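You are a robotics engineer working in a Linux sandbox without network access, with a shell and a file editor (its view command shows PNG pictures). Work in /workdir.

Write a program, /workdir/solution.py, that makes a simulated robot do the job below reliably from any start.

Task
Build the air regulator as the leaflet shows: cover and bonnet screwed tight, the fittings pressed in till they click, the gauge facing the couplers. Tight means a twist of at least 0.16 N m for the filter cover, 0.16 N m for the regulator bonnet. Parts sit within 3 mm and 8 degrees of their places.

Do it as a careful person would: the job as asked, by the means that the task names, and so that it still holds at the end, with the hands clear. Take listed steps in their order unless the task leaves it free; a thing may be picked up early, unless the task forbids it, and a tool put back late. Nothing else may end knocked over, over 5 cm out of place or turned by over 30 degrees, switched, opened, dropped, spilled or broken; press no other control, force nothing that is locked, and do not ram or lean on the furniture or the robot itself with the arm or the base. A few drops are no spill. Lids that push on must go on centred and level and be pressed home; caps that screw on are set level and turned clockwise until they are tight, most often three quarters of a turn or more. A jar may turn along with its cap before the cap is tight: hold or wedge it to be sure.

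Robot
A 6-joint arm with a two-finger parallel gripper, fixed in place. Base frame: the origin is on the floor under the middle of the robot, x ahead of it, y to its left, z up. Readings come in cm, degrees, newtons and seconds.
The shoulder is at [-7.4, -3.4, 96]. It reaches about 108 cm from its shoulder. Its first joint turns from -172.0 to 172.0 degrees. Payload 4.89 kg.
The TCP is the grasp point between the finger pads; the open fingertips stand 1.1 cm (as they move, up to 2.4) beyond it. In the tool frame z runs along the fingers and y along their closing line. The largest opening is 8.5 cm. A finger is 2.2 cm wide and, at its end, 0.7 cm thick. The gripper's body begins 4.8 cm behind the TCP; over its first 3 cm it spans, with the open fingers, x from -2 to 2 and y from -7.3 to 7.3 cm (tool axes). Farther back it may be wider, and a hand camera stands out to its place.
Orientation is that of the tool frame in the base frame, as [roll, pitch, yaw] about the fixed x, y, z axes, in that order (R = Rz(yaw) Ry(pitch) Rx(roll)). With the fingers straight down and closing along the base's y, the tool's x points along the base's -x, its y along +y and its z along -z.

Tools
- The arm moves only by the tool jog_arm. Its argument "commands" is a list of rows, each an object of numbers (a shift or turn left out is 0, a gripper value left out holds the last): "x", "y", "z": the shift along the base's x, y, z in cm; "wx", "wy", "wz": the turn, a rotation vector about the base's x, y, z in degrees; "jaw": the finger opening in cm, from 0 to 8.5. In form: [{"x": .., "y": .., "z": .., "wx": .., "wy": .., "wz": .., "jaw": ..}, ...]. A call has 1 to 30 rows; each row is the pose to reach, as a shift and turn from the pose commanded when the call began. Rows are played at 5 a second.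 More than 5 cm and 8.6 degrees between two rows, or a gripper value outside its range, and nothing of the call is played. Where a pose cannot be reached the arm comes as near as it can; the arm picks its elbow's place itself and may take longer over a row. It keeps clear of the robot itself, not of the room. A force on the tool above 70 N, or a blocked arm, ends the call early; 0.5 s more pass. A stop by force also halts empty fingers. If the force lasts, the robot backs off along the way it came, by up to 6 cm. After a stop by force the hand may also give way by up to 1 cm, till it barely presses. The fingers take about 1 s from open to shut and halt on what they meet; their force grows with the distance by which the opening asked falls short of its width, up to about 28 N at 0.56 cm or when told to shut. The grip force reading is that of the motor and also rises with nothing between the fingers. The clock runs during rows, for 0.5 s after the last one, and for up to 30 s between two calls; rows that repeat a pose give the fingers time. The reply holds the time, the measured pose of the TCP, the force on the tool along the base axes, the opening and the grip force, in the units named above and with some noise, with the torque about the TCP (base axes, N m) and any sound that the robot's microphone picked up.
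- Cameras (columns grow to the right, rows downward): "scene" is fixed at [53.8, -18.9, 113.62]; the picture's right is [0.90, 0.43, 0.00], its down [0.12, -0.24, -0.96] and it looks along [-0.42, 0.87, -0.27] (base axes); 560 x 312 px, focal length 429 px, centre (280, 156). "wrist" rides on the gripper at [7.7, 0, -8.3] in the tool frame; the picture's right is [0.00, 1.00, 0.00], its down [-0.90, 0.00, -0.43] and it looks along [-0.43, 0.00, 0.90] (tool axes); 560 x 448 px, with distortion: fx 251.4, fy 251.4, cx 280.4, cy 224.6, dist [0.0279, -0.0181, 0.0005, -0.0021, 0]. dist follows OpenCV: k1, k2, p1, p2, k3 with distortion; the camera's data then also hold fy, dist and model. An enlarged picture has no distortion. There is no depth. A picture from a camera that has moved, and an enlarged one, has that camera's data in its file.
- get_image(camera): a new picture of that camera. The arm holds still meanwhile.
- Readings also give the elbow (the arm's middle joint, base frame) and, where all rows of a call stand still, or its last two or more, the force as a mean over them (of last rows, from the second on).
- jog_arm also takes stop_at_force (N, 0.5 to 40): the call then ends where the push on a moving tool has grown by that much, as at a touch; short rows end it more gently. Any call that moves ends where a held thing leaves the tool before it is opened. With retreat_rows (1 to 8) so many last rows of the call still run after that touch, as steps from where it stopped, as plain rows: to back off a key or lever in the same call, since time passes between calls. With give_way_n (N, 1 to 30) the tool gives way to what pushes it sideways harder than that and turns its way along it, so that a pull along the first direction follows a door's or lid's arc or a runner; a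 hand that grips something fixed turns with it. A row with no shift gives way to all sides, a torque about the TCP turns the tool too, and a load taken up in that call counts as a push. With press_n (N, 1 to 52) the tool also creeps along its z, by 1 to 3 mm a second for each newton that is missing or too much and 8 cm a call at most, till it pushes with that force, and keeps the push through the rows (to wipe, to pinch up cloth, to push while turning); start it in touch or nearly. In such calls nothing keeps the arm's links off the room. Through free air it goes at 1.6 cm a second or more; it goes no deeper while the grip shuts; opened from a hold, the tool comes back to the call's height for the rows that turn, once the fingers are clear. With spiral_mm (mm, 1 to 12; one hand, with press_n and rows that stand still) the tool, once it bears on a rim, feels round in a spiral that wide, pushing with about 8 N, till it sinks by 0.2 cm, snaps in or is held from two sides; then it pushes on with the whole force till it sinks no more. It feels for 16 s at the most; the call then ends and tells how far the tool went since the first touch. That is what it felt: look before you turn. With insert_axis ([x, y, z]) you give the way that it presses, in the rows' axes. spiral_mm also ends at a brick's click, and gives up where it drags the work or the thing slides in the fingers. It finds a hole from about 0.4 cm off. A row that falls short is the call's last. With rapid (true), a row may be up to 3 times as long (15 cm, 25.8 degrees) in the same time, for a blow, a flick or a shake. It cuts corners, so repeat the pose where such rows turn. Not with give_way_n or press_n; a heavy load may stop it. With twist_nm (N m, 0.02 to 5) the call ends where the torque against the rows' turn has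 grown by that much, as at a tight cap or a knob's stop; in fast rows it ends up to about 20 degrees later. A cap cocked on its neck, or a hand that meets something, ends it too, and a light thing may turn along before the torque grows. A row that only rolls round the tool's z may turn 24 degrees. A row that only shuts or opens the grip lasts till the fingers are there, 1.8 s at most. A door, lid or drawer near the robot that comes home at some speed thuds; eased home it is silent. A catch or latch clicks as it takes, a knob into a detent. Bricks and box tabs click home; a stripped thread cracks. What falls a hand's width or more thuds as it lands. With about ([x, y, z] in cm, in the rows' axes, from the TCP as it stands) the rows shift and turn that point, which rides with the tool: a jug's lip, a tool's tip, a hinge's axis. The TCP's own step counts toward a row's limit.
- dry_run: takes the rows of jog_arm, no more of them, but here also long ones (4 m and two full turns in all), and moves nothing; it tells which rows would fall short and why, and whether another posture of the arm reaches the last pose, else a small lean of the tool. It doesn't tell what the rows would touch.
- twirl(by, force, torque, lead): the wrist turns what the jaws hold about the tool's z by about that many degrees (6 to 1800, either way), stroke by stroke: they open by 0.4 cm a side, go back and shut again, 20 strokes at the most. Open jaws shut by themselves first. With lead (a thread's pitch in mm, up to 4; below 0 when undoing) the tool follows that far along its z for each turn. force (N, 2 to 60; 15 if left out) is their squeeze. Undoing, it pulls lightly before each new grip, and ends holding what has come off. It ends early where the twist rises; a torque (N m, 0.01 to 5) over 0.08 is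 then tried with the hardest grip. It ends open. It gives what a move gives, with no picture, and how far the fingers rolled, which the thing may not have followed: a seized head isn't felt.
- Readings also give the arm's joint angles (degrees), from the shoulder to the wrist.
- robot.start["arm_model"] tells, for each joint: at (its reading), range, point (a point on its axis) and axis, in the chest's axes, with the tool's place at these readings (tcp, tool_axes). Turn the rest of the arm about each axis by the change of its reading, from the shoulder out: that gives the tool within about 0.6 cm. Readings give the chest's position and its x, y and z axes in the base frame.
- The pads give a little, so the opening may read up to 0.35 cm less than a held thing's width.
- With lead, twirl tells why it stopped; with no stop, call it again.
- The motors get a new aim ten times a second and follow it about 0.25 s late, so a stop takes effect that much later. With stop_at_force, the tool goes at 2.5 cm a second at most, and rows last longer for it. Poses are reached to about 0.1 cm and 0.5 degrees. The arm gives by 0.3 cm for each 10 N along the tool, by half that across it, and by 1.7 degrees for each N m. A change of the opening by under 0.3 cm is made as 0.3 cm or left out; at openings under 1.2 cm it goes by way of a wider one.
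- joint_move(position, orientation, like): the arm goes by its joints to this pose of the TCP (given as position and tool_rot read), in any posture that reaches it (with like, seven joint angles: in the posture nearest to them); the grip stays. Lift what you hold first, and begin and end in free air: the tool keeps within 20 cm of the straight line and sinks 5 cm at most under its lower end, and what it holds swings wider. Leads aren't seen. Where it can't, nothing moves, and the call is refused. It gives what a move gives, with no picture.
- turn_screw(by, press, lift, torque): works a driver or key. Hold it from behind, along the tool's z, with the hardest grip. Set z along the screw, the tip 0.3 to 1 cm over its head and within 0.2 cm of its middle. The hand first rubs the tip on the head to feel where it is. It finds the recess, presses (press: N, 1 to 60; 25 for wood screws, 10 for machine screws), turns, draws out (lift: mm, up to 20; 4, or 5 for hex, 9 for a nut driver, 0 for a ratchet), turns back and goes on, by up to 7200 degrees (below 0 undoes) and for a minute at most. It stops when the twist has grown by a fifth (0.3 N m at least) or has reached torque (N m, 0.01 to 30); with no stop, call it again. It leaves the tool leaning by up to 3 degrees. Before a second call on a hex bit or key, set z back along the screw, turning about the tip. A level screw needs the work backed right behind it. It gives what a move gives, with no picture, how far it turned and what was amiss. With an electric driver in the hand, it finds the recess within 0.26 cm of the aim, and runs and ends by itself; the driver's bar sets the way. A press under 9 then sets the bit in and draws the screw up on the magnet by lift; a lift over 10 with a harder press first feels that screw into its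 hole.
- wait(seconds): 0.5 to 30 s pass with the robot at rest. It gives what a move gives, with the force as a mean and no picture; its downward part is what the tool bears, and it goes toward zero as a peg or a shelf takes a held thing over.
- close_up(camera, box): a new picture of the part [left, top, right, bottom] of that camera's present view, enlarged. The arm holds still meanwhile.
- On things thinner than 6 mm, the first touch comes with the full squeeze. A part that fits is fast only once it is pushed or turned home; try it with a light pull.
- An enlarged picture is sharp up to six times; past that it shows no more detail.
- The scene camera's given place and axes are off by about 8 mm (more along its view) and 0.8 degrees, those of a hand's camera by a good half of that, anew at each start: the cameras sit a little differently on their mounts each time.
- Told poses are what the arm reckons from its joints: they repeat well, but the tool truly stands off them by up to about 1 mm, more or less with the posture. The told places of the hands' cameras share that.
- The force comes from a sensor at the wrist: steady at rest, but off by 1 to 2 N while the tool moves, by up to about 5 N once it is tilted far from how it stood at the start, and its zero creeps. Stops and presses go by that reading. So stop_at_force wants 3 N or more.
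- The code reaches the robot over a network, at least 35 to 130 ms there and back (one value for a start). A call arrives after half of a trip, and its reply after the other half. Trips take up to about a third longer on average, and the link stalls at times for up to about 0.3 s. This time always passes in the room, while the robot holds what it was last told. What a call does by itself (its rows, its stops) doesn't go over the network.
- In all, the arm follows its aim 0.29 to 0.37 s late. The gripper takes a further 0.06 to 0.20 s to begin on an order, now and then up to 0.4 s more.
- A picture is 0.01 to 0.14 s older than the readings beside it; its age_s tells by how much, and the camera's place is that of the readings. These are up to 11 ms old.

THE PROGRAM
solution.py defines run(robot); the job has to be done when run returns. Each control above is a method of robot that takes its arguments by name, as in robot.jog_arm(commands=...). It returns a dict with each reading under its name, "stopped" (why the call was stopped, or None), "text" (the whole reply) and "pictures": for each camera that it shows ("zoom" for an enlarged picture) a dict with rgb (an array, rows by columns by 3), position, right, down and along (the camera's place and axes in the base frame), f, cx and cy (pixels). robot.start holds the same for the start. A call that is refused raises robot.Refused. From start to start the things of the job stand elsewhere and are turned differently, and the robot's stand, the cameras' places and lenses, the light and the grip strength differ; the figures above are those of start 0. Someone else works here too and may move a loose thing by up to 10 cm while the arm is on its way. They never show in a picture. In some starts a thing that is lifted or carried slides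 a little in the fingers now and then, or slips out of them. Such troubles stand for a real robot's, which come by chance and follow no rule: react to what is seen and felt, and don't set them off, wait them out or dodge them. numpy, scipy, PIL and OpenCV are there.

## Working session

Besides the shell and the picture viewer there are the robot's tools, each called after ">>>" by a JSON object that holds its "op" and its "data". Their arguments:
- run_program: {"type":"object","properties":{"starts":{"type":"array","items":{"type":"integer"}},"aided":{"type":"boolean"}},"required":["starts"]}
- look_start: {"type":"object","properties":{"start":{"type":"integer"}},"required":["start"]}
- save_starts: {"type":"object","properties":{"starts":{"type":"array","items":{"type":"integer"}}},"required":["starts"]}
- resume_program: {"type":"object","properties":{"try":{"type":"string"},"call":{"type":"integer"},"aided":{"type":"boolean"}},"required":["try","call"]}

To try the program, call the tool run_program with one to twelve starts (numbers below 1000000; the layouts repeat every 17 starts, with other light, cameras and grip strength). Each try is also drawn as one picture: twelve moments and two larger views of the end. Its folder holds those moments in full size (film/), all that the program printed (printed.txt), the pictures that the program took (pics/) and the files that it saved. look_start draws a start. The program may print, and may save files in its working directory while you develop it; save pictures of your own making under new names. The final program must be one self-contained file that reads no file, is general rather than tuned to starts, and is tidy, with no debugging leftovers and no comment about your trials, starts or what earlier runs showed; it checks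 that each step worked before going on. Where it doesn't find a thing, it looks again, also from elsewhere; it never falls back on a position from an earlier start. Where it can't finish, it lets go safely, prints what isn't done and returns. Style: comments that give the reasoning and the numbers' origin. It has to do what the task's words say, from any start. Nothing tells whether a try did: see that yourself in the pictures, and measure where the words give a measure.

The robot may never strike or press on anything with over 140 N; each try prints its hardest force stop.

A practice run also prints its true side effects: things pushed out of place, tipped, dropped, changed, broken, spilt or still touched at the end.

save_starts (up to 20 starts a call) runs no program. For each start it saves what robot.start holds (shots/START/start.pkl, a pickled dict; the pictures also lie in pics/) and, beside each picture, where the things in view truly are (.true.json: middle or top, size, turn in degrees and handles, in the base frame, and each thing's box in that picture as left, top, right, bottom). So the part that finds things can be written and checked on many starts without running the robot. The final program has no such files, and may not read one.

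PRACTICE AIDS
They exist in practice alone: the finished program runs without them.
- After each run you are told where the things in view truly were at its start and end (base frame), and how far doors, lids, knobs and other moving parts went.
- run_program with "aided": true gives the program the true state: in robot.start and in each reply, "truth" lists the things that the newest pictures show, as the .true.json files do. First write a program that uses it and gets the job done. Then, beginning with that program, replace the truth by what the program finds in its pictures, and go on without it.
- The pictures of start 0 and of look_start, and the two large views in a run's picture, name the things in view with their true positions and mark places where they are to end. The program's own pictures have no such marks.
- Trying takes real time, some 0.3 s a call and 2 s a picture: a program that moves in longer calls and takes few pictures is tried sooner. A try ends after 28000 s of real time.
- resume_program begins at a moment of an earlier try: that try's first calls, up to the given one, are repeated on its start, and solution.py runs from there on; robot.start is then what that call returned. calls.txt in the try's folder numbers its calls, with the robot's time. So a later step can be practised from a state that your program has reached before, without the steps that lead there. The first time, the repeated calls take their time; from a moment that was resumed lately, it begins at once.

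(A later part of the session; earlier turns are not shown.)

View /tmp/a.png

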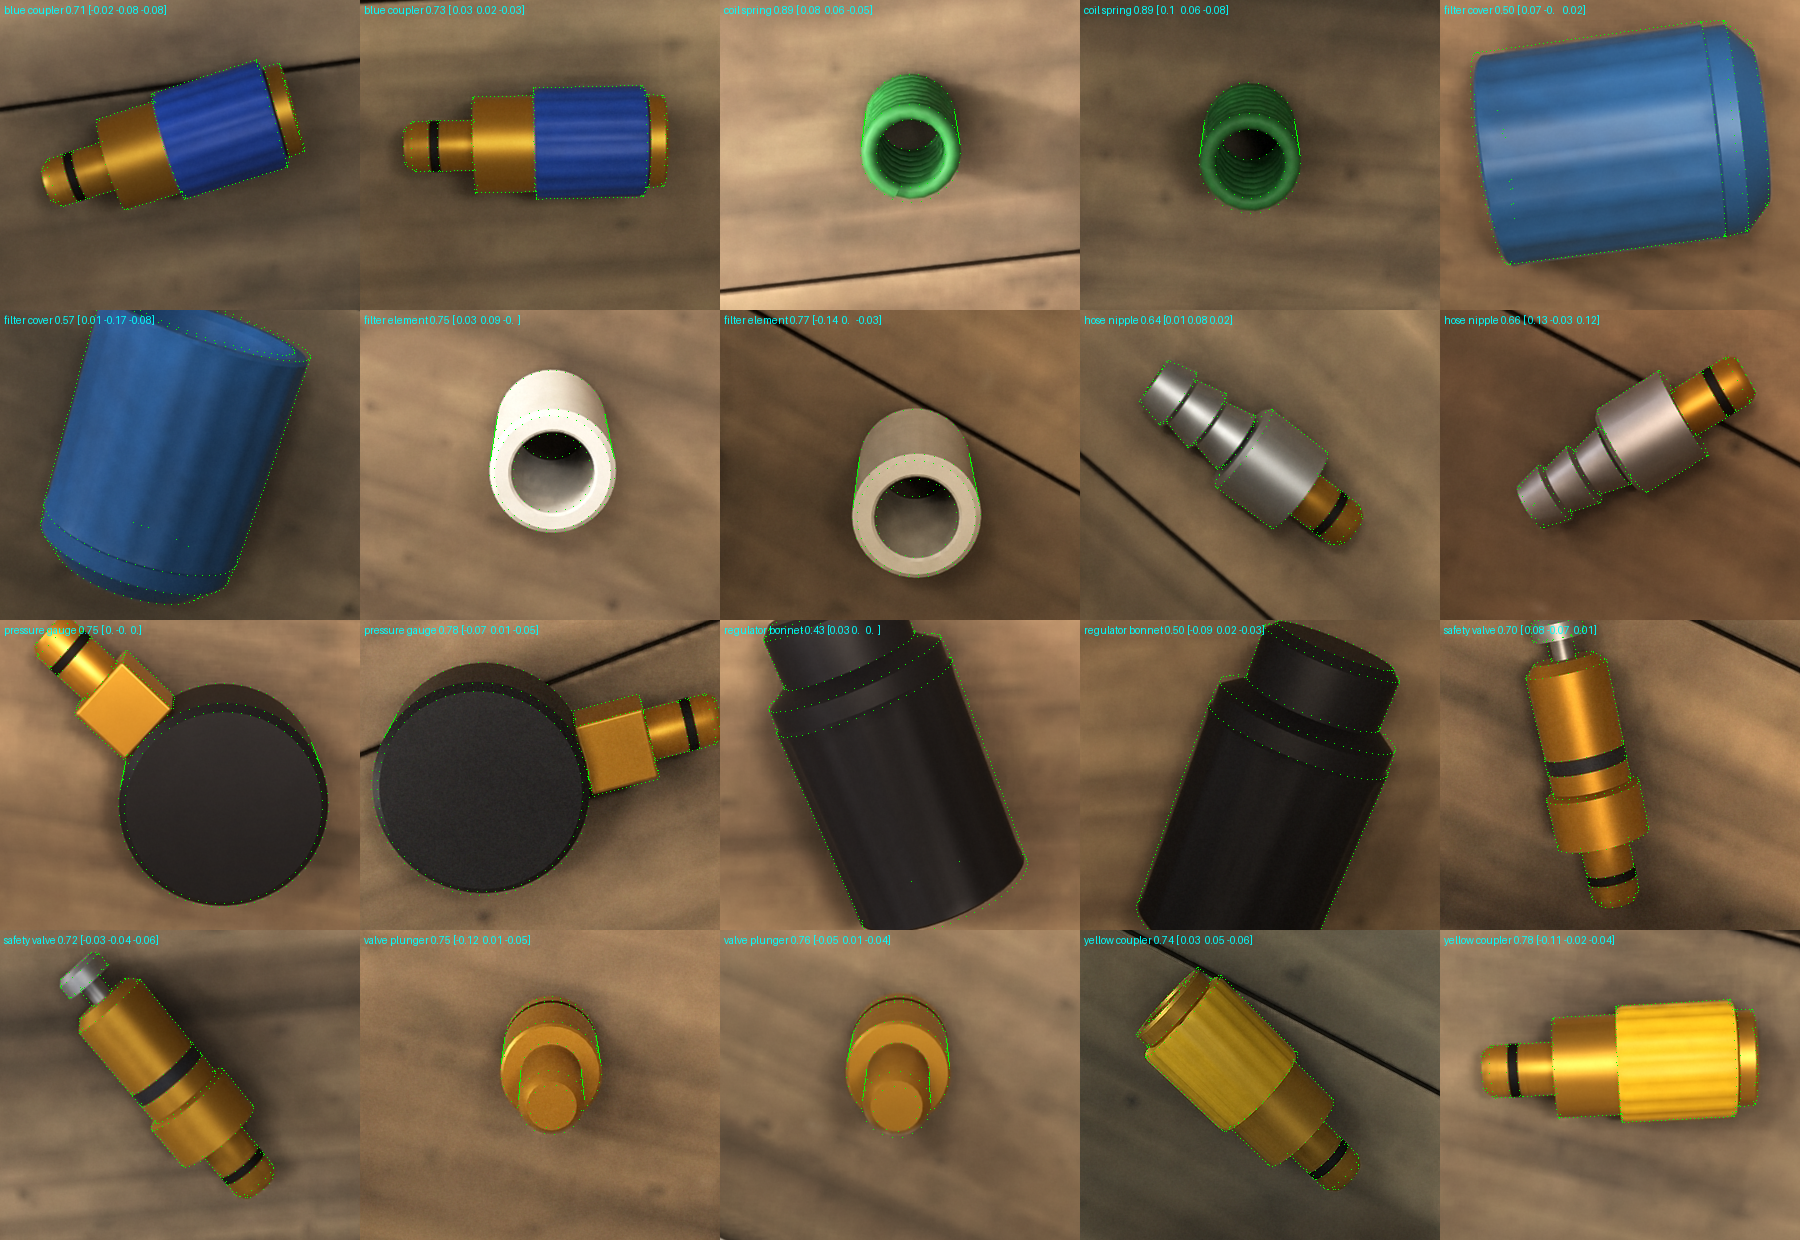

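```bash
cd /workdir; ls; ls dev runs; wc -l dev/*.py; cat dev/p00_head.py dev/p10_arm.py
```

```text
dev
pics
runs
shots
solution.py
start0
dev:
base0.py
cal.pkl
e1.py
e2.py
e3.py
geo.py
lib.py
mont.py
p00_head.py
p10_arm.py
p20_shapes.py
p30_vision.py
poses.pkl
t1.py
t2.py
t3.py
tmp_pic.py

runs:
002_start1
003_start7
004_start7
005_start7
006_start7
007_start0
007_start1
007_start2
007_start3
008_start0
008_start10
008_start11
008_start12
008_start13
008_start3
008_start4
008_start5
008_start6
008_start7
008_start8
008_start9
   34 dev/base0.py
   15 dev/e1.py
   41 dev/e2.py
   33 dev/e3.py
   22 dev/geo.py
   15 dev/lib.py
   14 dev/mont.py
    7 dev/p00_head.py
  187 dev/p10_arm.py
  192 dev/p20_shapes.py
  192 dev/p30_vision.py
   22 dev/t1.py
   27 dev/t2.py
   50 dev/t3.py
   41 dev/tmp_pic.py
  892 total
import math

import cv2
import numpy as np
from scipy.optimize import least_squares
from scipy.spatial.transform import Rotation


# ----------------------------------------------------------------------------
# Poses. A pose is a 4 x 4 matrix; lengths are in cm and angles in degrees.
# ----------------------------------------------------------------------------

UP = np.array([0.0, 0.0, 1.0])


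class Trouble(Exception):
    """A step did not work out; the caller looks again and tries anew."""


def unit(v):
    v = np.asarray(v, float)
    return v / np.maximum(np.linalg.norm(v, axis=-1, keepdims=True), 1e-12)


def heading(degrees):
    a = math.radians(degrees)
    return np.array([math.cos(a), math.sin(a), 0.0])


def azimuth(v):
    return math.degrees(math.atan2(v[1], v[0]))


def angle_between(a, b):
    return math.degrees(math.acos(np.clip(unit(a) @ unit(b), -1.0, 1.0)))


def turn(vector):
    """The rotation matrix of a rotation vector."""
    return cv2.Rodrigues(np.radians(np.asarray(vector, float)))[0]


def turn_vector(rotation):
    return Rotation.from_matrix(rotation).as_rotvec(degrees=True)


def pose(position=(0, 0, 0), rotation=np.eye(3)):
    result = np.eye(4)
    result[:3, :3] = rotation
    result[:3, 3] = position
    return result


def frame(z, x):
    """The rotation whose z is `z` and whose x comes as near to `x` as it can."""
    z = unit(z)
    y = unit(np.cross(z, x))
    return np.column_stack([np.cross(y, z), y, z])


def inverse(t):
    return pose(-t[:3, :3].T @ t[:3, 3], t[:3, :3].T)


def carry(t, points):
    return np.asarray(points, float) @ t[:3, :3].T + t[:3, 3]


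def shifted(t, by):
    return pose(t[:3, 3] + by, t[:3, :3])


def turned(t, vector, about):
    rotation = turn(vector)
    return pose(rotation @ (t[:3, 3] - about) + about, rotation @ t[:3, :3])


def gap_between(a, b):
    """The distance and the angle between two poses."""
    cosine = (np.trace(a[:3, :3].T @ b[:3, :3]) - 1) / 2
    return (float(np.linalg.norm(a[:3, 3] - b[:3, 3])),
            math.degrees(math.acos(np.clip(cosine, -1.0, 1.0))))


def line(a, b, step=4.5, swing=8.0):
    """The poses after `a` on the straight way to `b`."""
    distance, angle = gap_between(a, b)
    count = max(1, math.ceil(max(distance / step, angle / swing)))
    shift, vector = b[:3, 3] - a[:3, 3], turn_vector(b[:3, :3] @ a[:3, :3].T)
    return [pose(a[:3, 3] + shift * k, turn(vector * k) @ a[:3, :3])
            for k in np.arange(1, count + 1) / count]


# ----------------------------------------------------------------------------
# The arm
# ----------------------------------------------------------------------------

class Kinematics:
    """The six joints in closed form, elbow up, with the lengths that the robot tells."""

    def __init__(self, start):
        model = start["arm_model"]
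        used = [0, 1, 3, 4, 5, 6]  # the third entry is a joint that this arm lacks
        chest = np.array(start["chest position"], float)
        points = np.array(model["point"], float)[used] + chest
        axes = np.array(model["axis"], float)[used]
        self.limits = np.array(model["range"], float)[used]
        self.base = points[0]
        across = axes[1]
        self.upper = np.linalg.norm(np.cross(points[2] - points[1], across))
        self.fore = np.linalg.norm(np.cross(points[3] - points[2], across))
        self.offset = (points[4] - points[0]) @ across
        self.knuckle = (points[4] - points[5]) @ axes[4]
        self.hand = (np.array(model["tcp"]) + chest - points[4]) @ axes[5]

    def joints(self, tool):
        """The joint angles for a tool pose, or None where they are out of range."""
        x, z = tool[:3, 0], tool[:3, 2]
        wrist = tool[:3, 3] - self.hand * z - self.base
        span = math.hypot(wrist[0], wrist[1])
        if span <= self.offset:
            return None
        q1 = math.atan2(wrist[1], wrist[0]) - math.asin(self.offset / span)
        out = np.array([math.cos(q1), math.sin(q1), 0.0])
        across = np.array([-out[1], out[0], 0.0])
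        pitch = math.atan2(z @ out, -z[2])
        knuckle = math.cos(pitch) * out + math.sin(pitch) * UP
        r, h = wrist @ out - self.knuckle * math.cos(pitch), wrist[2] - self.knuckle * math.sin(pitch)
        cosine = (r * r + h * h - self.upper ** 2 - self.fore ** 2) / (2 * self.upper * self.fore)
        if abs(cosine) > 1:
            return None
        q3 = math.acos(cosine)
        q2 = math.atan2(r, h) - math.atan2(self.fore * math.sin(q3), self.upper + self.fore * cosine)
        q5 = math.pi / 2 - math.asin(np.clip(z @ across, -1, 1))
        q6 = math.atan2(tool[:3, 1] @ knuckle, -x @ knuckle)
        q = np.degrees([q1, q2, q3, pitch + q2 + q3, q5, q6])
        # Keep 4 degrees from the stops, and 18 from a straight elbow and a folded wrist,
        # where small steps of the tool take large steps of the joints.
        inside = np.all((q > self.limits[:, 0] + 4) & (q < self.limits[:, 1] - 4))
        return q if inside and q[2] > 18 and 18 < q[4] < 162 else None

    def chain(self, q):
        """The elbow, the first wrist joint, the wrist's centre and the tool pose."""
        q1, q2, q3, q4, q5, q6 = np.radians(q)
        out = np.array([math.cos(q1), math.sin(q1), 0.0])
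        across = np.array([-out[1], out[0], 0.0])
        elbow = self.base + self.upper * (math.sin(q2) * out + math.cos(q2) * UP)
        first = elbow + self.fore * (math.sin(q2 + q3) * out + math.cos(q2 + q3) * UP)
        pitch = q4 - q2 - q3
        knuckle = math.cos(pitch) * out + math.sin(pitch) * UP
        centre = first + self.offset * across + self.knuckle * knuckle
        z = math.sin(q5) * (math.sin(pitch) * out - math.cos(pitch) * UP) + math.cos(q5) * across
        x = -math.cos(q6) * knuckle - math.sin(q6) * np.cross(z, knuckle)
        return elbow, first, centre, pose(centre + self.hand * z, frame(z, x))


class Arm:
    """Plays lists of tool poses and keeps the newest readings."""

    ROWS = 30

    def __init__(self, robot):
        self.robot = robot
        self.kinematics = Kinematics(robot.start)
        self.note(robot.start)
        self.aim = self.tool
        self.jaw = self.gap

    def note(self, reply):
        self.reply = reply
        rotation = Rotation.from_euler("xyz", reply["tool_rot"], degrees=True).as_matrix()
        self.tool = pose(reply["position"], rotation)
        self.force = np.array(reply["wrist_force"], float)
        self.gap = reply["finger_gap"]
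        return reply

    def play(self, poses, jaw=None, **options):
        """Go through the poses. Returns why the robot stopped early, or None."""
        if jaw is not None:
            self.jaw = float(np.clip(jaw, 0.0, 8.5))
        for first in range(0, len(poses), self.ROWS):
            chunk, rows = poses[first:first + self.ROWS], []
            for t in chunk:
                values = [*(t[:3, 3] - self.aim[:3, 3]), *turn_vector(t[:3, :3] @ self.aim[:3, :3].T)]
                row = dict(zip(("x", "y", "z", "wx", "wy", "wz"), (round(float(v), 4) for v in values)))
                rows.append(row if jaw is None else dict(row, jaw=self.jaw))
            reply = self.note(self.robot.jog_arm(commands=rows, **options))
            distance, angle = gap_between(self.tool, chunk[-1])
            if reply["stopped"] or distance > 1.5 or angle > 5:
                self.aim = self.tool
                return reply["stopped"] or "fell short"
            self.aim = chunk[-1]
        return None
```

```bash
cd /workdir; cat dev/p20_shapes.py
```

```text
# ----------------------------------------------------------------------------
# Shapes. The sizes were measured on enlarged pictures of the parts. Each part
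# has its z along its axis, with z = 0 at the end that goes onto the block.
# ----------------------------------------------------------------------------

MATERIALS = ("wood", "brass", "black", "steel", "white", "green", "sky", "red", "yellow", "blue", "stand")


class Lathe:
    """A turned piece: its outline as (radius, height, material up to the next point)."""

    CELL = 0.02

    def __init__(self, outline, place=np.eye(4), square=False):
        self.place, self.back, self.square = place, inverse(place), square
        self.outline = np.array([point[:2] for point in outline], float)
        self.materials = [MATERIALS.index(point[2]) for point in outline[:-1]]
        # A map of the section, shaved by 0.04 cm so that the surface does not hide itself.
        cells = np.round(self.outline / self.CELL).astype(np.int32) + (0, 5)
        width, height = cells.max(0) + 6
        both = np.zeros((height, 2 * width), np.uint8)
        for side in (1, -1):
            cv2.fillPoly(both, [(cells * (side, 1) + (width, 0)).astype(np.int32)], 1)
        self.section = cv2.erode(both, np.ones((7, 7), np.uint8))[:, width:].astype(bool)

    def contains(self, points):
        local = carry(self.back, points)
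        x, y = np.abs(local[..., 0]), np.abs(local[..., 1])
        radius = np.maximum(x, y) if self.square else np.hypot(x, y)
        rows = np.clip(local[..., 2] / self.CELL + 5.5, 0, self.section.shape[0] - 1)
        columns = np.minimum(radius / self.CELL + 0.5, self.section.shape[1] - 1)
        return self.section[rows.astype(int), columns.astype(int)]

    def ring(self, radius, height, spacing):
        """Points round the piece, with the outward direction at each."""
        count = 4 * max(2, round(radius * math.pi / 2 / spacing))
        angles = (np.arange(count) + 0.5) * 2 * math.pi / count
        out = np.column_stack([np.cos(angles), np.sin(angles), np.zeros(count)])
        if not self.square:
            return out * radius + height * UP, out
        out = out / np.abs(out).max(1, keepdims=True)
        return out * radius + height * UP, np.trunc(out * 1.0001)

    def skin(self, spacing):
        """Points over the surface, with their normals and materials."""
        points, normals, materials = [], [], []
        for a, b, material in zip(self.outline, self.outline[1:], self.materials):
            length = np.linalg.norm(b - a)
            count = int(length / spacing + 0.6)
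            for k in (np.arange(count) + 0.5) / max(count, 1):
                ring, out = self.ring(*(a + (b - a) * k), spacing)
                points.append(ring)
                normals.append((out * (b - a)[1] - UP * (b - a)[0]) / length)
                materials += [material] * len(ring)
        return (carry(self.place, np.vstack(points)), np.vstack(normals) @ self.place[:3, :3].T,
                np.array(materials))

    def edges(self, eye, spacing):
        """Points and directions of the rims, and of the flanks as seen from `eye`."""
        eye = carry(self.back, eye)
        points, directions = [], []
        for radius, height in self.outline:
            if radius > 0:
                ring, out = self.ring(radius, height, 1.5 * spacing)
                points.append(ring)
                directions.append(np.cross(UP, out))
        for (r0, h0), (r1, h1) in zip(self.outline, self.outline[1:]):
            count = int((h1 - h0) / spacing * 1.5 + 0.5)
            if count < 1:
                continue
            if self.square:
                sides = [np.array([x, y, 0.0]) for x in (1, -1) for y in (1, -1)]
            else:
                cosine = (r0 + (r1 - r0) / (h1 - h0) * (eye[2] - h0)) / max(math.hypot(*eye[:2]), 1e-6)
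                half = math.degrees(math.acos(cosine)) if abs(cosine) < 1 else None
                sides = [] if half is None else [heading(azimuth(eye) + s * half) for s in (1, -1)]
            for side in sides:
                a, b = side * r0 + h0 * UP, side * r1 + h1 * UP
                points.append(a + (b - a) * (np.arange(count)[:, None] + 0.5) / count)
                directions.append(np.tile(unit(b - a), (count, 1)))
        return carry(self.place, np.vstack(points)), np.vstack(directions) @ self.place[:3, :3].T


class Part:
    """One of the parts to be fitted.

    `port` is where it goes and `seat` the height of its lower end over the block's top once
    it is home. `hold` is the span of heights that the pads may take and `width` the
    diameter there. `rest` is the height of the axis, at z = 0, and its slope when it lies.
    """

    def __init__(self, name, kind, pieces, port, seat, hold, width, rest):
        self.name, self.kind, self.pieces, self.port, self.seat = name, kind, pieces, port, seat
        self.hold, self.width, self.rest = hold, width, rest
        skins = [piece.skin(0.28) for piece in pieces]
        self.points, self.normals, self.materials = (np.concatenate(column) for column in zip(*skins))
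        self.length = round(max(carry(p.place, p.ring(*r, 0.1)[0])[:, 2].max()
                                for p in pieces for r in p.outline), 1)
        self.radius = max(piece.outline[:, 0].max() for piece in pieces)
        self.middle = UP * self.length / 2

    def hidden(self, points, eye):
        steps = np.linspace(0.25, 2.6, 26)[:, None] ** 2
        rays = points[:, None] + unit(eye - points)[:, None] * steps
        return np.any([piece.contains(rays).any(1) for piece in self.pieces], 0)

    def edges(self, eye, spacing):
        points, directions = (np.vstack(c) for c in zip(*(p.edges(eye, spacing) for p in self.pieces)))
        seen = ~self.hidden(points, eye)
        return points[seen], directions[seen]


class Marks:
    """Level circles (x, y, z, radius) on something that is otherwise not modelled."""

    def __init__(self, circles):
        self.circles = np.array(circles, float)
        self.middle = np.zeros(3)

    def edges(self, eye, spacing):
        angles = np.arange(48) * math.pi / 24
        out = np.column_stack([np.cos(angles), np.sin(angles), np.zeros(48)])
        points = self.circles[:, None, :3] + self.circles[:, None, 3:] * out
        return points.reshape(-1, 3), np.tile(np.cross(UP, out), (len(self.circles), 1))


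# The block's frame lies in the middle of its top; x runs to the right and y to the back,
# as the leaflet shows it.
BLOCK_HALF, BLOCK_HEIGHT, NECK_HEIGHT = (10.2, 5.0), 2.8, 1.0
PORTS = {"in": (-8.2, -3.1), "red": (-4.1, -3.1), "yellow": (0.0, -3.1), "blue": (4.1, -3.1),
         "safe": (8.2, -3.1), "filter": (-6.75, 2.08), "valve": (0.23, 2.08), "gauge": (7.21, 2.08)}
RINGS = ("red", "yellow", "blue")
RING_RADII = (1.4, 0.73)
BLOCK_MARKS = Marks([(*PORTS[port], 0, radius) for port in RINGS for radius in RING_RADII])

# A wooden stand's frame lies in the middle of its top, with x along its three holes.
STAND_HALF, STAND_HEIGHT, STAND_HOLES = (8.0, 2.5), 2.2, (-5.3, 0.0, 5.3)

# All fittings end in the same brass stem with an O-ring.
STEM_LENGTH = 1.4
STEM = [(0, 0, "brass"), (0.35, 0, "brass"), (0.5, 0.18, "brass"), (0.5, 0.5, "black"),
        (0.5, 0.7, "brass"), (0.5, STEM_LENGTH, "brass")]


def coupler(colour):
    outline = STEM + [(0.95, 1.4, "brass"), (0.95, 2.6, colour), (1.1, 2.62, colour), (1.1, 4.78, colour),
                      (0.92, 4.88, "brass"), (0.9, 5.2, "brass"), (0.55, 5.2, "brass"), (0.55, 4.4, "brass"),
                      (0, 4.4)]
    return Part(colour + " coupler", "fitting", [Lathe(outline)], colour, -STEM_LENGTH,
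                (2.6, 4.8), 2.2, (1.1, 0))


FILTER = Part("filter element", "insert", [Lathe(
    [(0.75, 0, "white"), (1.1, 0, "white"), (1.2, 0.12, "white"), (1.2, 3.88, "white"), (1.1, 4, "white"),
     (0.75, 4, "white"), (0.75, 0)])], "filter", 0.0, (0, 4), 2.4, (1.2, 0))
COVER = Part("filter cover", "cap", [Lathe(
    [(1.78, 0, "sky"), (2.1, 0, "sky"), (2.1, 4.4, "sky"), (2.05, 4.85, "sky"), (1.6, 5.3, "sky"), (0, 5.3, "sky"),
     (0, 4.9, "sky"), (1.78, 4.9, "sky"), (1.78, 0)])], "filter", 0.0, (0, 4.4), 4.2, (2.1, 0))
PLUNGER = Part("valve plunger", "insert", [Lathe(
    [(0, 0, "brass"), (0.88, 0, "brass"), (1, 0.15, "brass"), (1, 0.55, "black"), (1, 0.8, "brass"),
     (1, 2.55, "brass"), (0.6, 2.6, "brass"), (0.6, 4.75, "brass"), (0.4, 5, "brass"), (0, 5)])],
    "valve", -1.0, (0, 2.6), 2.0, (1.0, 0))
SPRING = Part("coil spring", "insert", [Lathe(
    [(0.67, 0.08, "green"), (0.97, 0.08, "green"), (0.97, 2.92, "green"), (0.67, 2.92, "green"), (0.67, 0.08)])],
    "valve", 1.6, (0, 3), 2.0, (1.0, 0))
BONNET = Part("regulator bonnet", "cap", [Lathe(
    [(1.55, 0, "black"), (1.9, 0, "black"), (1.9, 4.5, "black"), (1.85, 5, "black"), (1.4, 5.25, "black"),
     (1.4, 6.25, "black"), (1.2, 6.4, "black"), (0, 6.4, "black"), (0, 4.9, "black"), (1.55, 4.9, "black"),
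     (1.55, 0)])], "valve", 0.0, (0, 4.5), 3.8, (1.9, 0))
# The gauge's dial looks along its x.
GAUGE = Part("pressure gauge", "fitting", [
    Lathe(STEM + [(0, STEM_LENGTH)]),
    Lathe([(0, 1.4, "brass"), (0.7, 1.4, "brass"), (0.7, 2.75, "brass"), (0, 2.75)], square=True),
    Lathe([(0, 0, "black"), (1.97, 0, "black"), (2.1, 0.13, "black"), (2.1, 2.2, "black"), (1.85, 2.2, "white"),
           (0, 2.2)], pose((-1.1, 0, 4.8), frame((1, 0, 0), UP)))],
    "gauge", -STEM_LENGTH, (4.0, 5.6), 4.2, (1.1, 0))
SAFETY = Part("safety valve", "fitting", [Lathe(
    STEM + [(0.95, 1.4, "brass"), (0.95, 2.4, "brass"), (0.8, 2.45, "brass"), (0.8, 2.9, "black"),
            (0.8, 3.2, "brass"), (0.8, 4.8, "brass"), (0.6, 5, "brass"), (0.25, 5, "steel"), (0.25, 5.4, "steel"),
            (0.5, 5.42, "steel"), (0.5, 5.7, "steel"), (0.4, 5.8, "steel"), (0, 5.8)])],
    "safe", -STEM_LENGTH, (2.6, 4.8), 1.6, (1.1, -3.6))
NIPPLE = Part("hose nipple", "fitting", [Lathe(
    STEM[:-1] + [(0.5, 1.4, "steel"), (0.95, 1.4, "steel"), (0.95, 2.8, "steel"), (0.5, 2.92, "steel"),
                 (0.65, 3, "steel"), (0.5, 3.65, "steel"), (0.65, 3.72, "steel"), (0.5, 4.35, "steel"),
                 (0.62, 4.42, "steel"), (0.48, 5, "steel"), (0.3, 5, "steel"), (0.3, 4.4, "steel"), (0, 4.4)])],
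    "in", -STEM_LENGTH, (1.4, 2.85), 1.9, (0.95, 0))

# The leaflet's order, steps 2 to 9.
PARTS = [FILTER, COVER, PLUNGER, SPRING, BONNET, GAUGE, SAFETY, NIPPLE,
         coupler("blue"), coupler("yellow"), coupler("red")]
```

```bash
cd /workdir; cat dev/p30_vision.py; cat dev/lib.py dev/mont.py
```

```text
# ----------------------------------------------------------------------------
# Seeing
# ----------------------------------------------------------------------------

class Picture:
    """An enlarged (and so undistorted) picture with its camera's corrected place."""

    def __init__(self, shot, correction=np.eye(4)):
        self.told = pose(shot["position"], np.column_stack([shot["right"], shot["down"], shot["along"]]))
        self.f, self.centre = shot["f"], np.array([shot["cx"], shot["cy"]]) - 0.5
        self.size = np.array(shot["rgb"].shape[1::-1])
        self.correct(correction)
        # Brightness and two colour ratios, as logarithms: light and exposure only shift these.
        red, green, blue = cv2.split(np.log(cv2.GaussianBlur(shot["rgb"].astype(np.float32), (0, 0), 0.8) + 10))
        self.tones = np.dstack([(red + green + blue) / 3, red - green, green - blue])

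    def correct(self, correction):
        self.camera = self.told @ correction
        self.eye = self.camera[:3, 3]

    def project(self, points):
        local = (points - self.eye) @ self.camera[:3, :3]
        return self.centre + self.f * local[..., :2] / np.maximum(local[..., 2:], 0.5)

    def at_height(self, pixels, z):
        flat = (np.asarray(pixels, float) - self.centre) / self.f
        rays = np.concatenate([flat, np.ones_like(flat[..., :1])], -1) @ self.camera[:3, :3].T
        return self.eye + rays * (z - self.eye[2]) / np.minimum(rays[..., 2:], -0.05)

    def shows(self, pixels, margin=2):
        return np.all((pixels >= margin) & (pixels <= self.size - 1 - margin), -1)


class Edges:
    """A shape's visible edges in a picture, with the contrast found across each of them."""

    STEP = 0.5  # pixels between samples

    def __init__(self, picture, shape, place, reach, hidden=None):
        points, directions = shape.edges(carry(inverse(place), picture.eye), 0.2)
        world = carry(place, points)
        pixels = picture.project(world)
        along = picture.project(carry(place, points + 0.01 * directions)) - pixels
        keep = picture.shows(pixels)
        if hidden is not None:
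            keep &= ~hidden(world, picture.eye)
        self.picture, self.points, self.pixels = picture, points[keep], pixels[keep]
        self.normals = unit(along[keep])[:, ::-1] * (1, -1)
        self.scale = picture.f / np.linalg.norm(carry(place, shape.middle) - picture.eye)  # pixels per cm
        self.half = math.ceil(max(reach * self.scale, 2.5) / self.STEP)
        self.contrast = self.measure() if keep.any() else np.zeros((0, 2 * self.half + 1), np.float32)

    def measure(self):
        offsets = np.arange(-self.half - 2, self.half + 3) * self.STEP
        spots = self.pixels[:, None] + self.normals[:, None] * offsets[:, None]
        # Average along the edge, so that grain and edges that cross it count for little.
        along = self.normals[:, None, ::-1] * (1, -1) * min(2.0, 0.07 * self.scale)
        tones = np.mean([cv2.remap(self.picture.tones, (spots + k * along).astype(np.float32), None,
                                   cv2.INTER_LINEAR, borderMode=cv2.BORDER_REPLICATE) for k in (-1, 0, 1)], 0)
        return np.linalg.norm((tones[:, 4:] - tones[:, :-4]) * (1.0, 1.3, 1.3), axis=-1).astype(np.float32)

    def ridges(self):
        """1 where a clear edge lies, less for a faint one, 0 between edges."""
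        c = self.contrast
        peak = c >= cv2.dilate(c, np.ones((1, 5), np.uint8))
        return (peak * np.clip((c - 0.03) / 0.14, 0, 1)).astype(np.float32)

    def shift(self, place):
        """How far each edge point moves across its edge when the shape is put at `place`."""
        return np.sum((self.picture.project(carry(place, self.points)) - self.pixels) * self.normals, 1)

    def nearest(self):
        """The offset of the likeliest edge from each point, and its weight."""
        offsets = np.arange(-self.half, self.half + 1) * self.STEP
        odds = self.ridges() * np.exp(-(offsets / (self.half * self.STEP)) ** 2 * 1.5)
        best = odds[:, 1:-1].argmax(1) + 1
        rows = np.arange(len(best))
        left, top, right = (self.contrast[rows, best + k] for k in (-1, 0, 1))
        between = np.clip(0.5 * (right - left) / np.maximum(2 * top - left - right, 1e-6), -0.5, 0.5)
        return offsets[best] + between * self.STEP, self.ridges()[rows, best]


def move_about(place, centre, freedoms, amounts):
    """`place` after shifts and turns (rows of `freedoms`: shift, then rotation vector)."""
    twist = amounts @ freedoms
    return shifted(turned(place, twist[3:], carry(place, centre)), twist[:3])


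def fit(pictures, shape, place, freedoms, hidden=None):
    """Move a shape within `freedoms` till its edges lie on the pictures' edges.

    Each row of `freedoms` is the farthest shift or turn to try. Ever finer grids of moves are
    scored on the whole outline, which highlights and shadows cannot mimic; least squares on
    the nearest edges then finish. Returns the pose and the share of the outline that was found.
    """
    freedoms = np.array(freedoms, float)
    count = len(freedoms)
    ticks = {2: 15, 3: 11, 4: 9, 5: 7, 6: 5}[count]
    grid = np.stack(np.meshgrid(*[np.linspace(-1, 1, ticks)] * count), -1).reshape(-1, count)
    widest = max(np.linalg.norm(freedoms[:, :3], axis=1).max(),
                 np.radians(np.linalg.norm(freedoms[:, 3:], axis=1).max()) * 2.5)

    def slopes(edges):
        return np.column_stack([edges.shift(move_about(place, shape.middle, freedoms, 0.02 * k)) / 0.02
                                for k in np.eye(count)])

    share = 1.0
    while share * widest > 0.08:
        scores = -0.02 * np.sum(grid ** 2, 1)
        sets = [Edges(picture, shape, place, 1.6 * share * widest, hidden) for picture in pictures]
        total = sum(len(edges.points) for edges in sets)
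        if total < 12:
            return place, 0.0
        for edges in (e for e in sets if len(e.points)):
            blur = max(1.0, 1.2 * share * widest * edges.scale / (ticks - 1)) / Edges.STEP
            ridges = edges.ridges()
            soft = np.max([np.roll(ridges, k, 1) * math.exp(-0.5 * (k / blur) ** 2)
                           for k in range(-int(2 * blur), int(2 * blur) + 1)], 0)
            moves = (grid * share).astype(np.float32) @ slopes(edges).T.astype(np.float32) / Edges.STEP
            columns = np.clip(moves + edges.half + 0.5, 0, 2 * edges.half).astype(np.int32)
            scores = scores + soft[np.arange(len(soft)), columns].sum(1) / total
        place = move_about(place, shape.middle, freedoms, share * grid[scores.argmax()])
        share *= 0.42
    quality = 0.0
    for _ in range(3):
        sets = [e for e in (Edges(picture, shape, place, 0.07, hidden) for picture in pictures) if len(e.points)]
        if not sets:
            return place, 0.0
        matrix = np.vstack([slopes(edges) for edges in sets])
        offsets, weights = (np.concatenate(column) for column in zip(*(edges.nearest() for edges in sets)))
        slack = np.concatenate([np.full(len(e.points), max(0.9, 0.035 * e.scale)) for e in sets])
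        weights = weights / (1 + (offsets / slack) ** 4)
        quality = float(weights.mean())
        step = np.linalg.solve(matrix.T @ (matrix * weights[:, None]) + 4 * np.eye(count),
                               matrix.T @ (offsets * weights))
        place = move_about(place, shape.middle, freedoms, step)
    return place, quality


def slide(direction, distance):
    return [*(np.asarray(direction, float) * distance), 0, 0, 0]


def swing(axis, angle):
    return [0, 0, 0, *(np.asarray(axis, float) * angle)]


def on_level(distance, angle):
    return [slide((1, 0, 0), distance), slide((0, 1, 0), distance), swing(UP, angle)]


def calibrate(pictures, block):
    """The wrist camera's error on its mount, and the block's pose, from views of its rings.

    The tool's pose is known well, so the error is what makes the views disagree.
    """
    def unpack(x):
        return pose(x[:3], turn(x[3:6])), move_about(block, np.zeros(3), np.eye(6), np.r_[x[6:9], 0, 0, x[9]])

    x, spread = np.zeros(10), math.inf
    for reach in (1.3, 0.3):
        correction, place = unpack(x)
        found = []
        for picture in pictures:
            picture.correct(correction)
            rough, _ = fit([picture], BLOCK_MARKS, place, on_level(reach, 2.5 * reach) + [slide(UP, reach)])
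            edges = Edges(picture, BLOCK_MARKS, rough, 0.06)
            if len(edges.points) > 100:
                offsets, weights = edges.nearest()
                if weights.mean() > 0.6:
                    edges.pixels = edges.pixels + edges.normals * offsets[:, None]
                    found.append((edges, weights))
        if len(found) < 3:
            raise Trouble("too few views of the block")

        def errors(x):
            correction, place = unpack(x)
            # The mount is told to be off by about 0.5 cm and 0.5 degrees.
            rows = [x[:6] / 0.5]
            for edges, weights in found:
                edges.picture.correct(correction)
                rows.append(edges.shift(place) / edges.scale / 0.1 * weights)
            return np.concatenate(rows)

        result = least_squares(errors, x, loss="soft_l1")
        x, spread = result.x, 0.1 * math.sqrt(np.mean(result.fun[6:] ** 2))
    correction, place = unpack(x)
    for picture in pictures:
        picture.correct(correction)
    return correction, place, spread

import pickle,glob,sys,time,json
for f in sorted(glob.glob('/workdir/dev/p[0-9][0-9]_*.py')): exec(compile(open(f).read(),f,'exec'))
from mont import mont
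np.set_printoptions(precision=3,suppress=True,linewidth=200)
def runs():
    for f in sorted(glob.glob('/workdir/runs/00[78]_*/log.pkl')): yield f.split('/')[-2],pickle.load(open(f,'rb'))
def draw(rgb,pic,shape,place,col=(0,255,0),k=1,hidden=None):
    im=np.ascontiguousarray(rgb) if k==1 else cv2.resize(rgb,None,fx=k,fy=k,interpolation=cv2.INTER_CUBIC)
    pts,_=shape.edges(carry(inverse(place),pic.eye),0.12); w=carry(place,pts)
    if hidden is not None: w=w[~hidden(w,pic.eye)]
    for p in pic.project(w):
        x,y=np.round((p+.5)*k-.5).astype(int)
        if 0<=x<im.shape[1] and 0<=y<im.shape[0]: im[y,x]=col
    return im
BY={p.name:p for p in PARTS}
import sys,pickle,numpy as np
from PIL import Image,ImageDraw
def mont(ims,out,cols=3,scale=1,names=None):
    ims=[Image.fromarray(i) if isinstance(i,np.ndarray) else i for i in ims]
    w=int(max(i.width for i in ims)*scale);h=int(max(i.height for i in ims)*scale)
    M=Image.new('RGB',(w*cols,h*((len(ims)+cols-1)//cols)))
    for k,i in enumerate(ims):
        j=i.resize((int(i.width*scale),int(i.height*scale)),Image.LANCZOS) if scale!=1 else i.copy()
        if names: ImageDraw.Draw(j).text((4,4),str(names[k]),fill=(0,255,255))
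        M.paste(j,((k%cols)*w,(k//cols)*h))
    M.save(out)
if __name__=='__main__':
    L=pickle.load(open(sys.argv[1],'rb')); a,b=int(sys.argv[2]),int(sys.argv[3])
    mont([l['pic']['rgb'] for l in L[a:b]],'/tmp/a.png',names=[l['name'] for l in L[a:b]])
```

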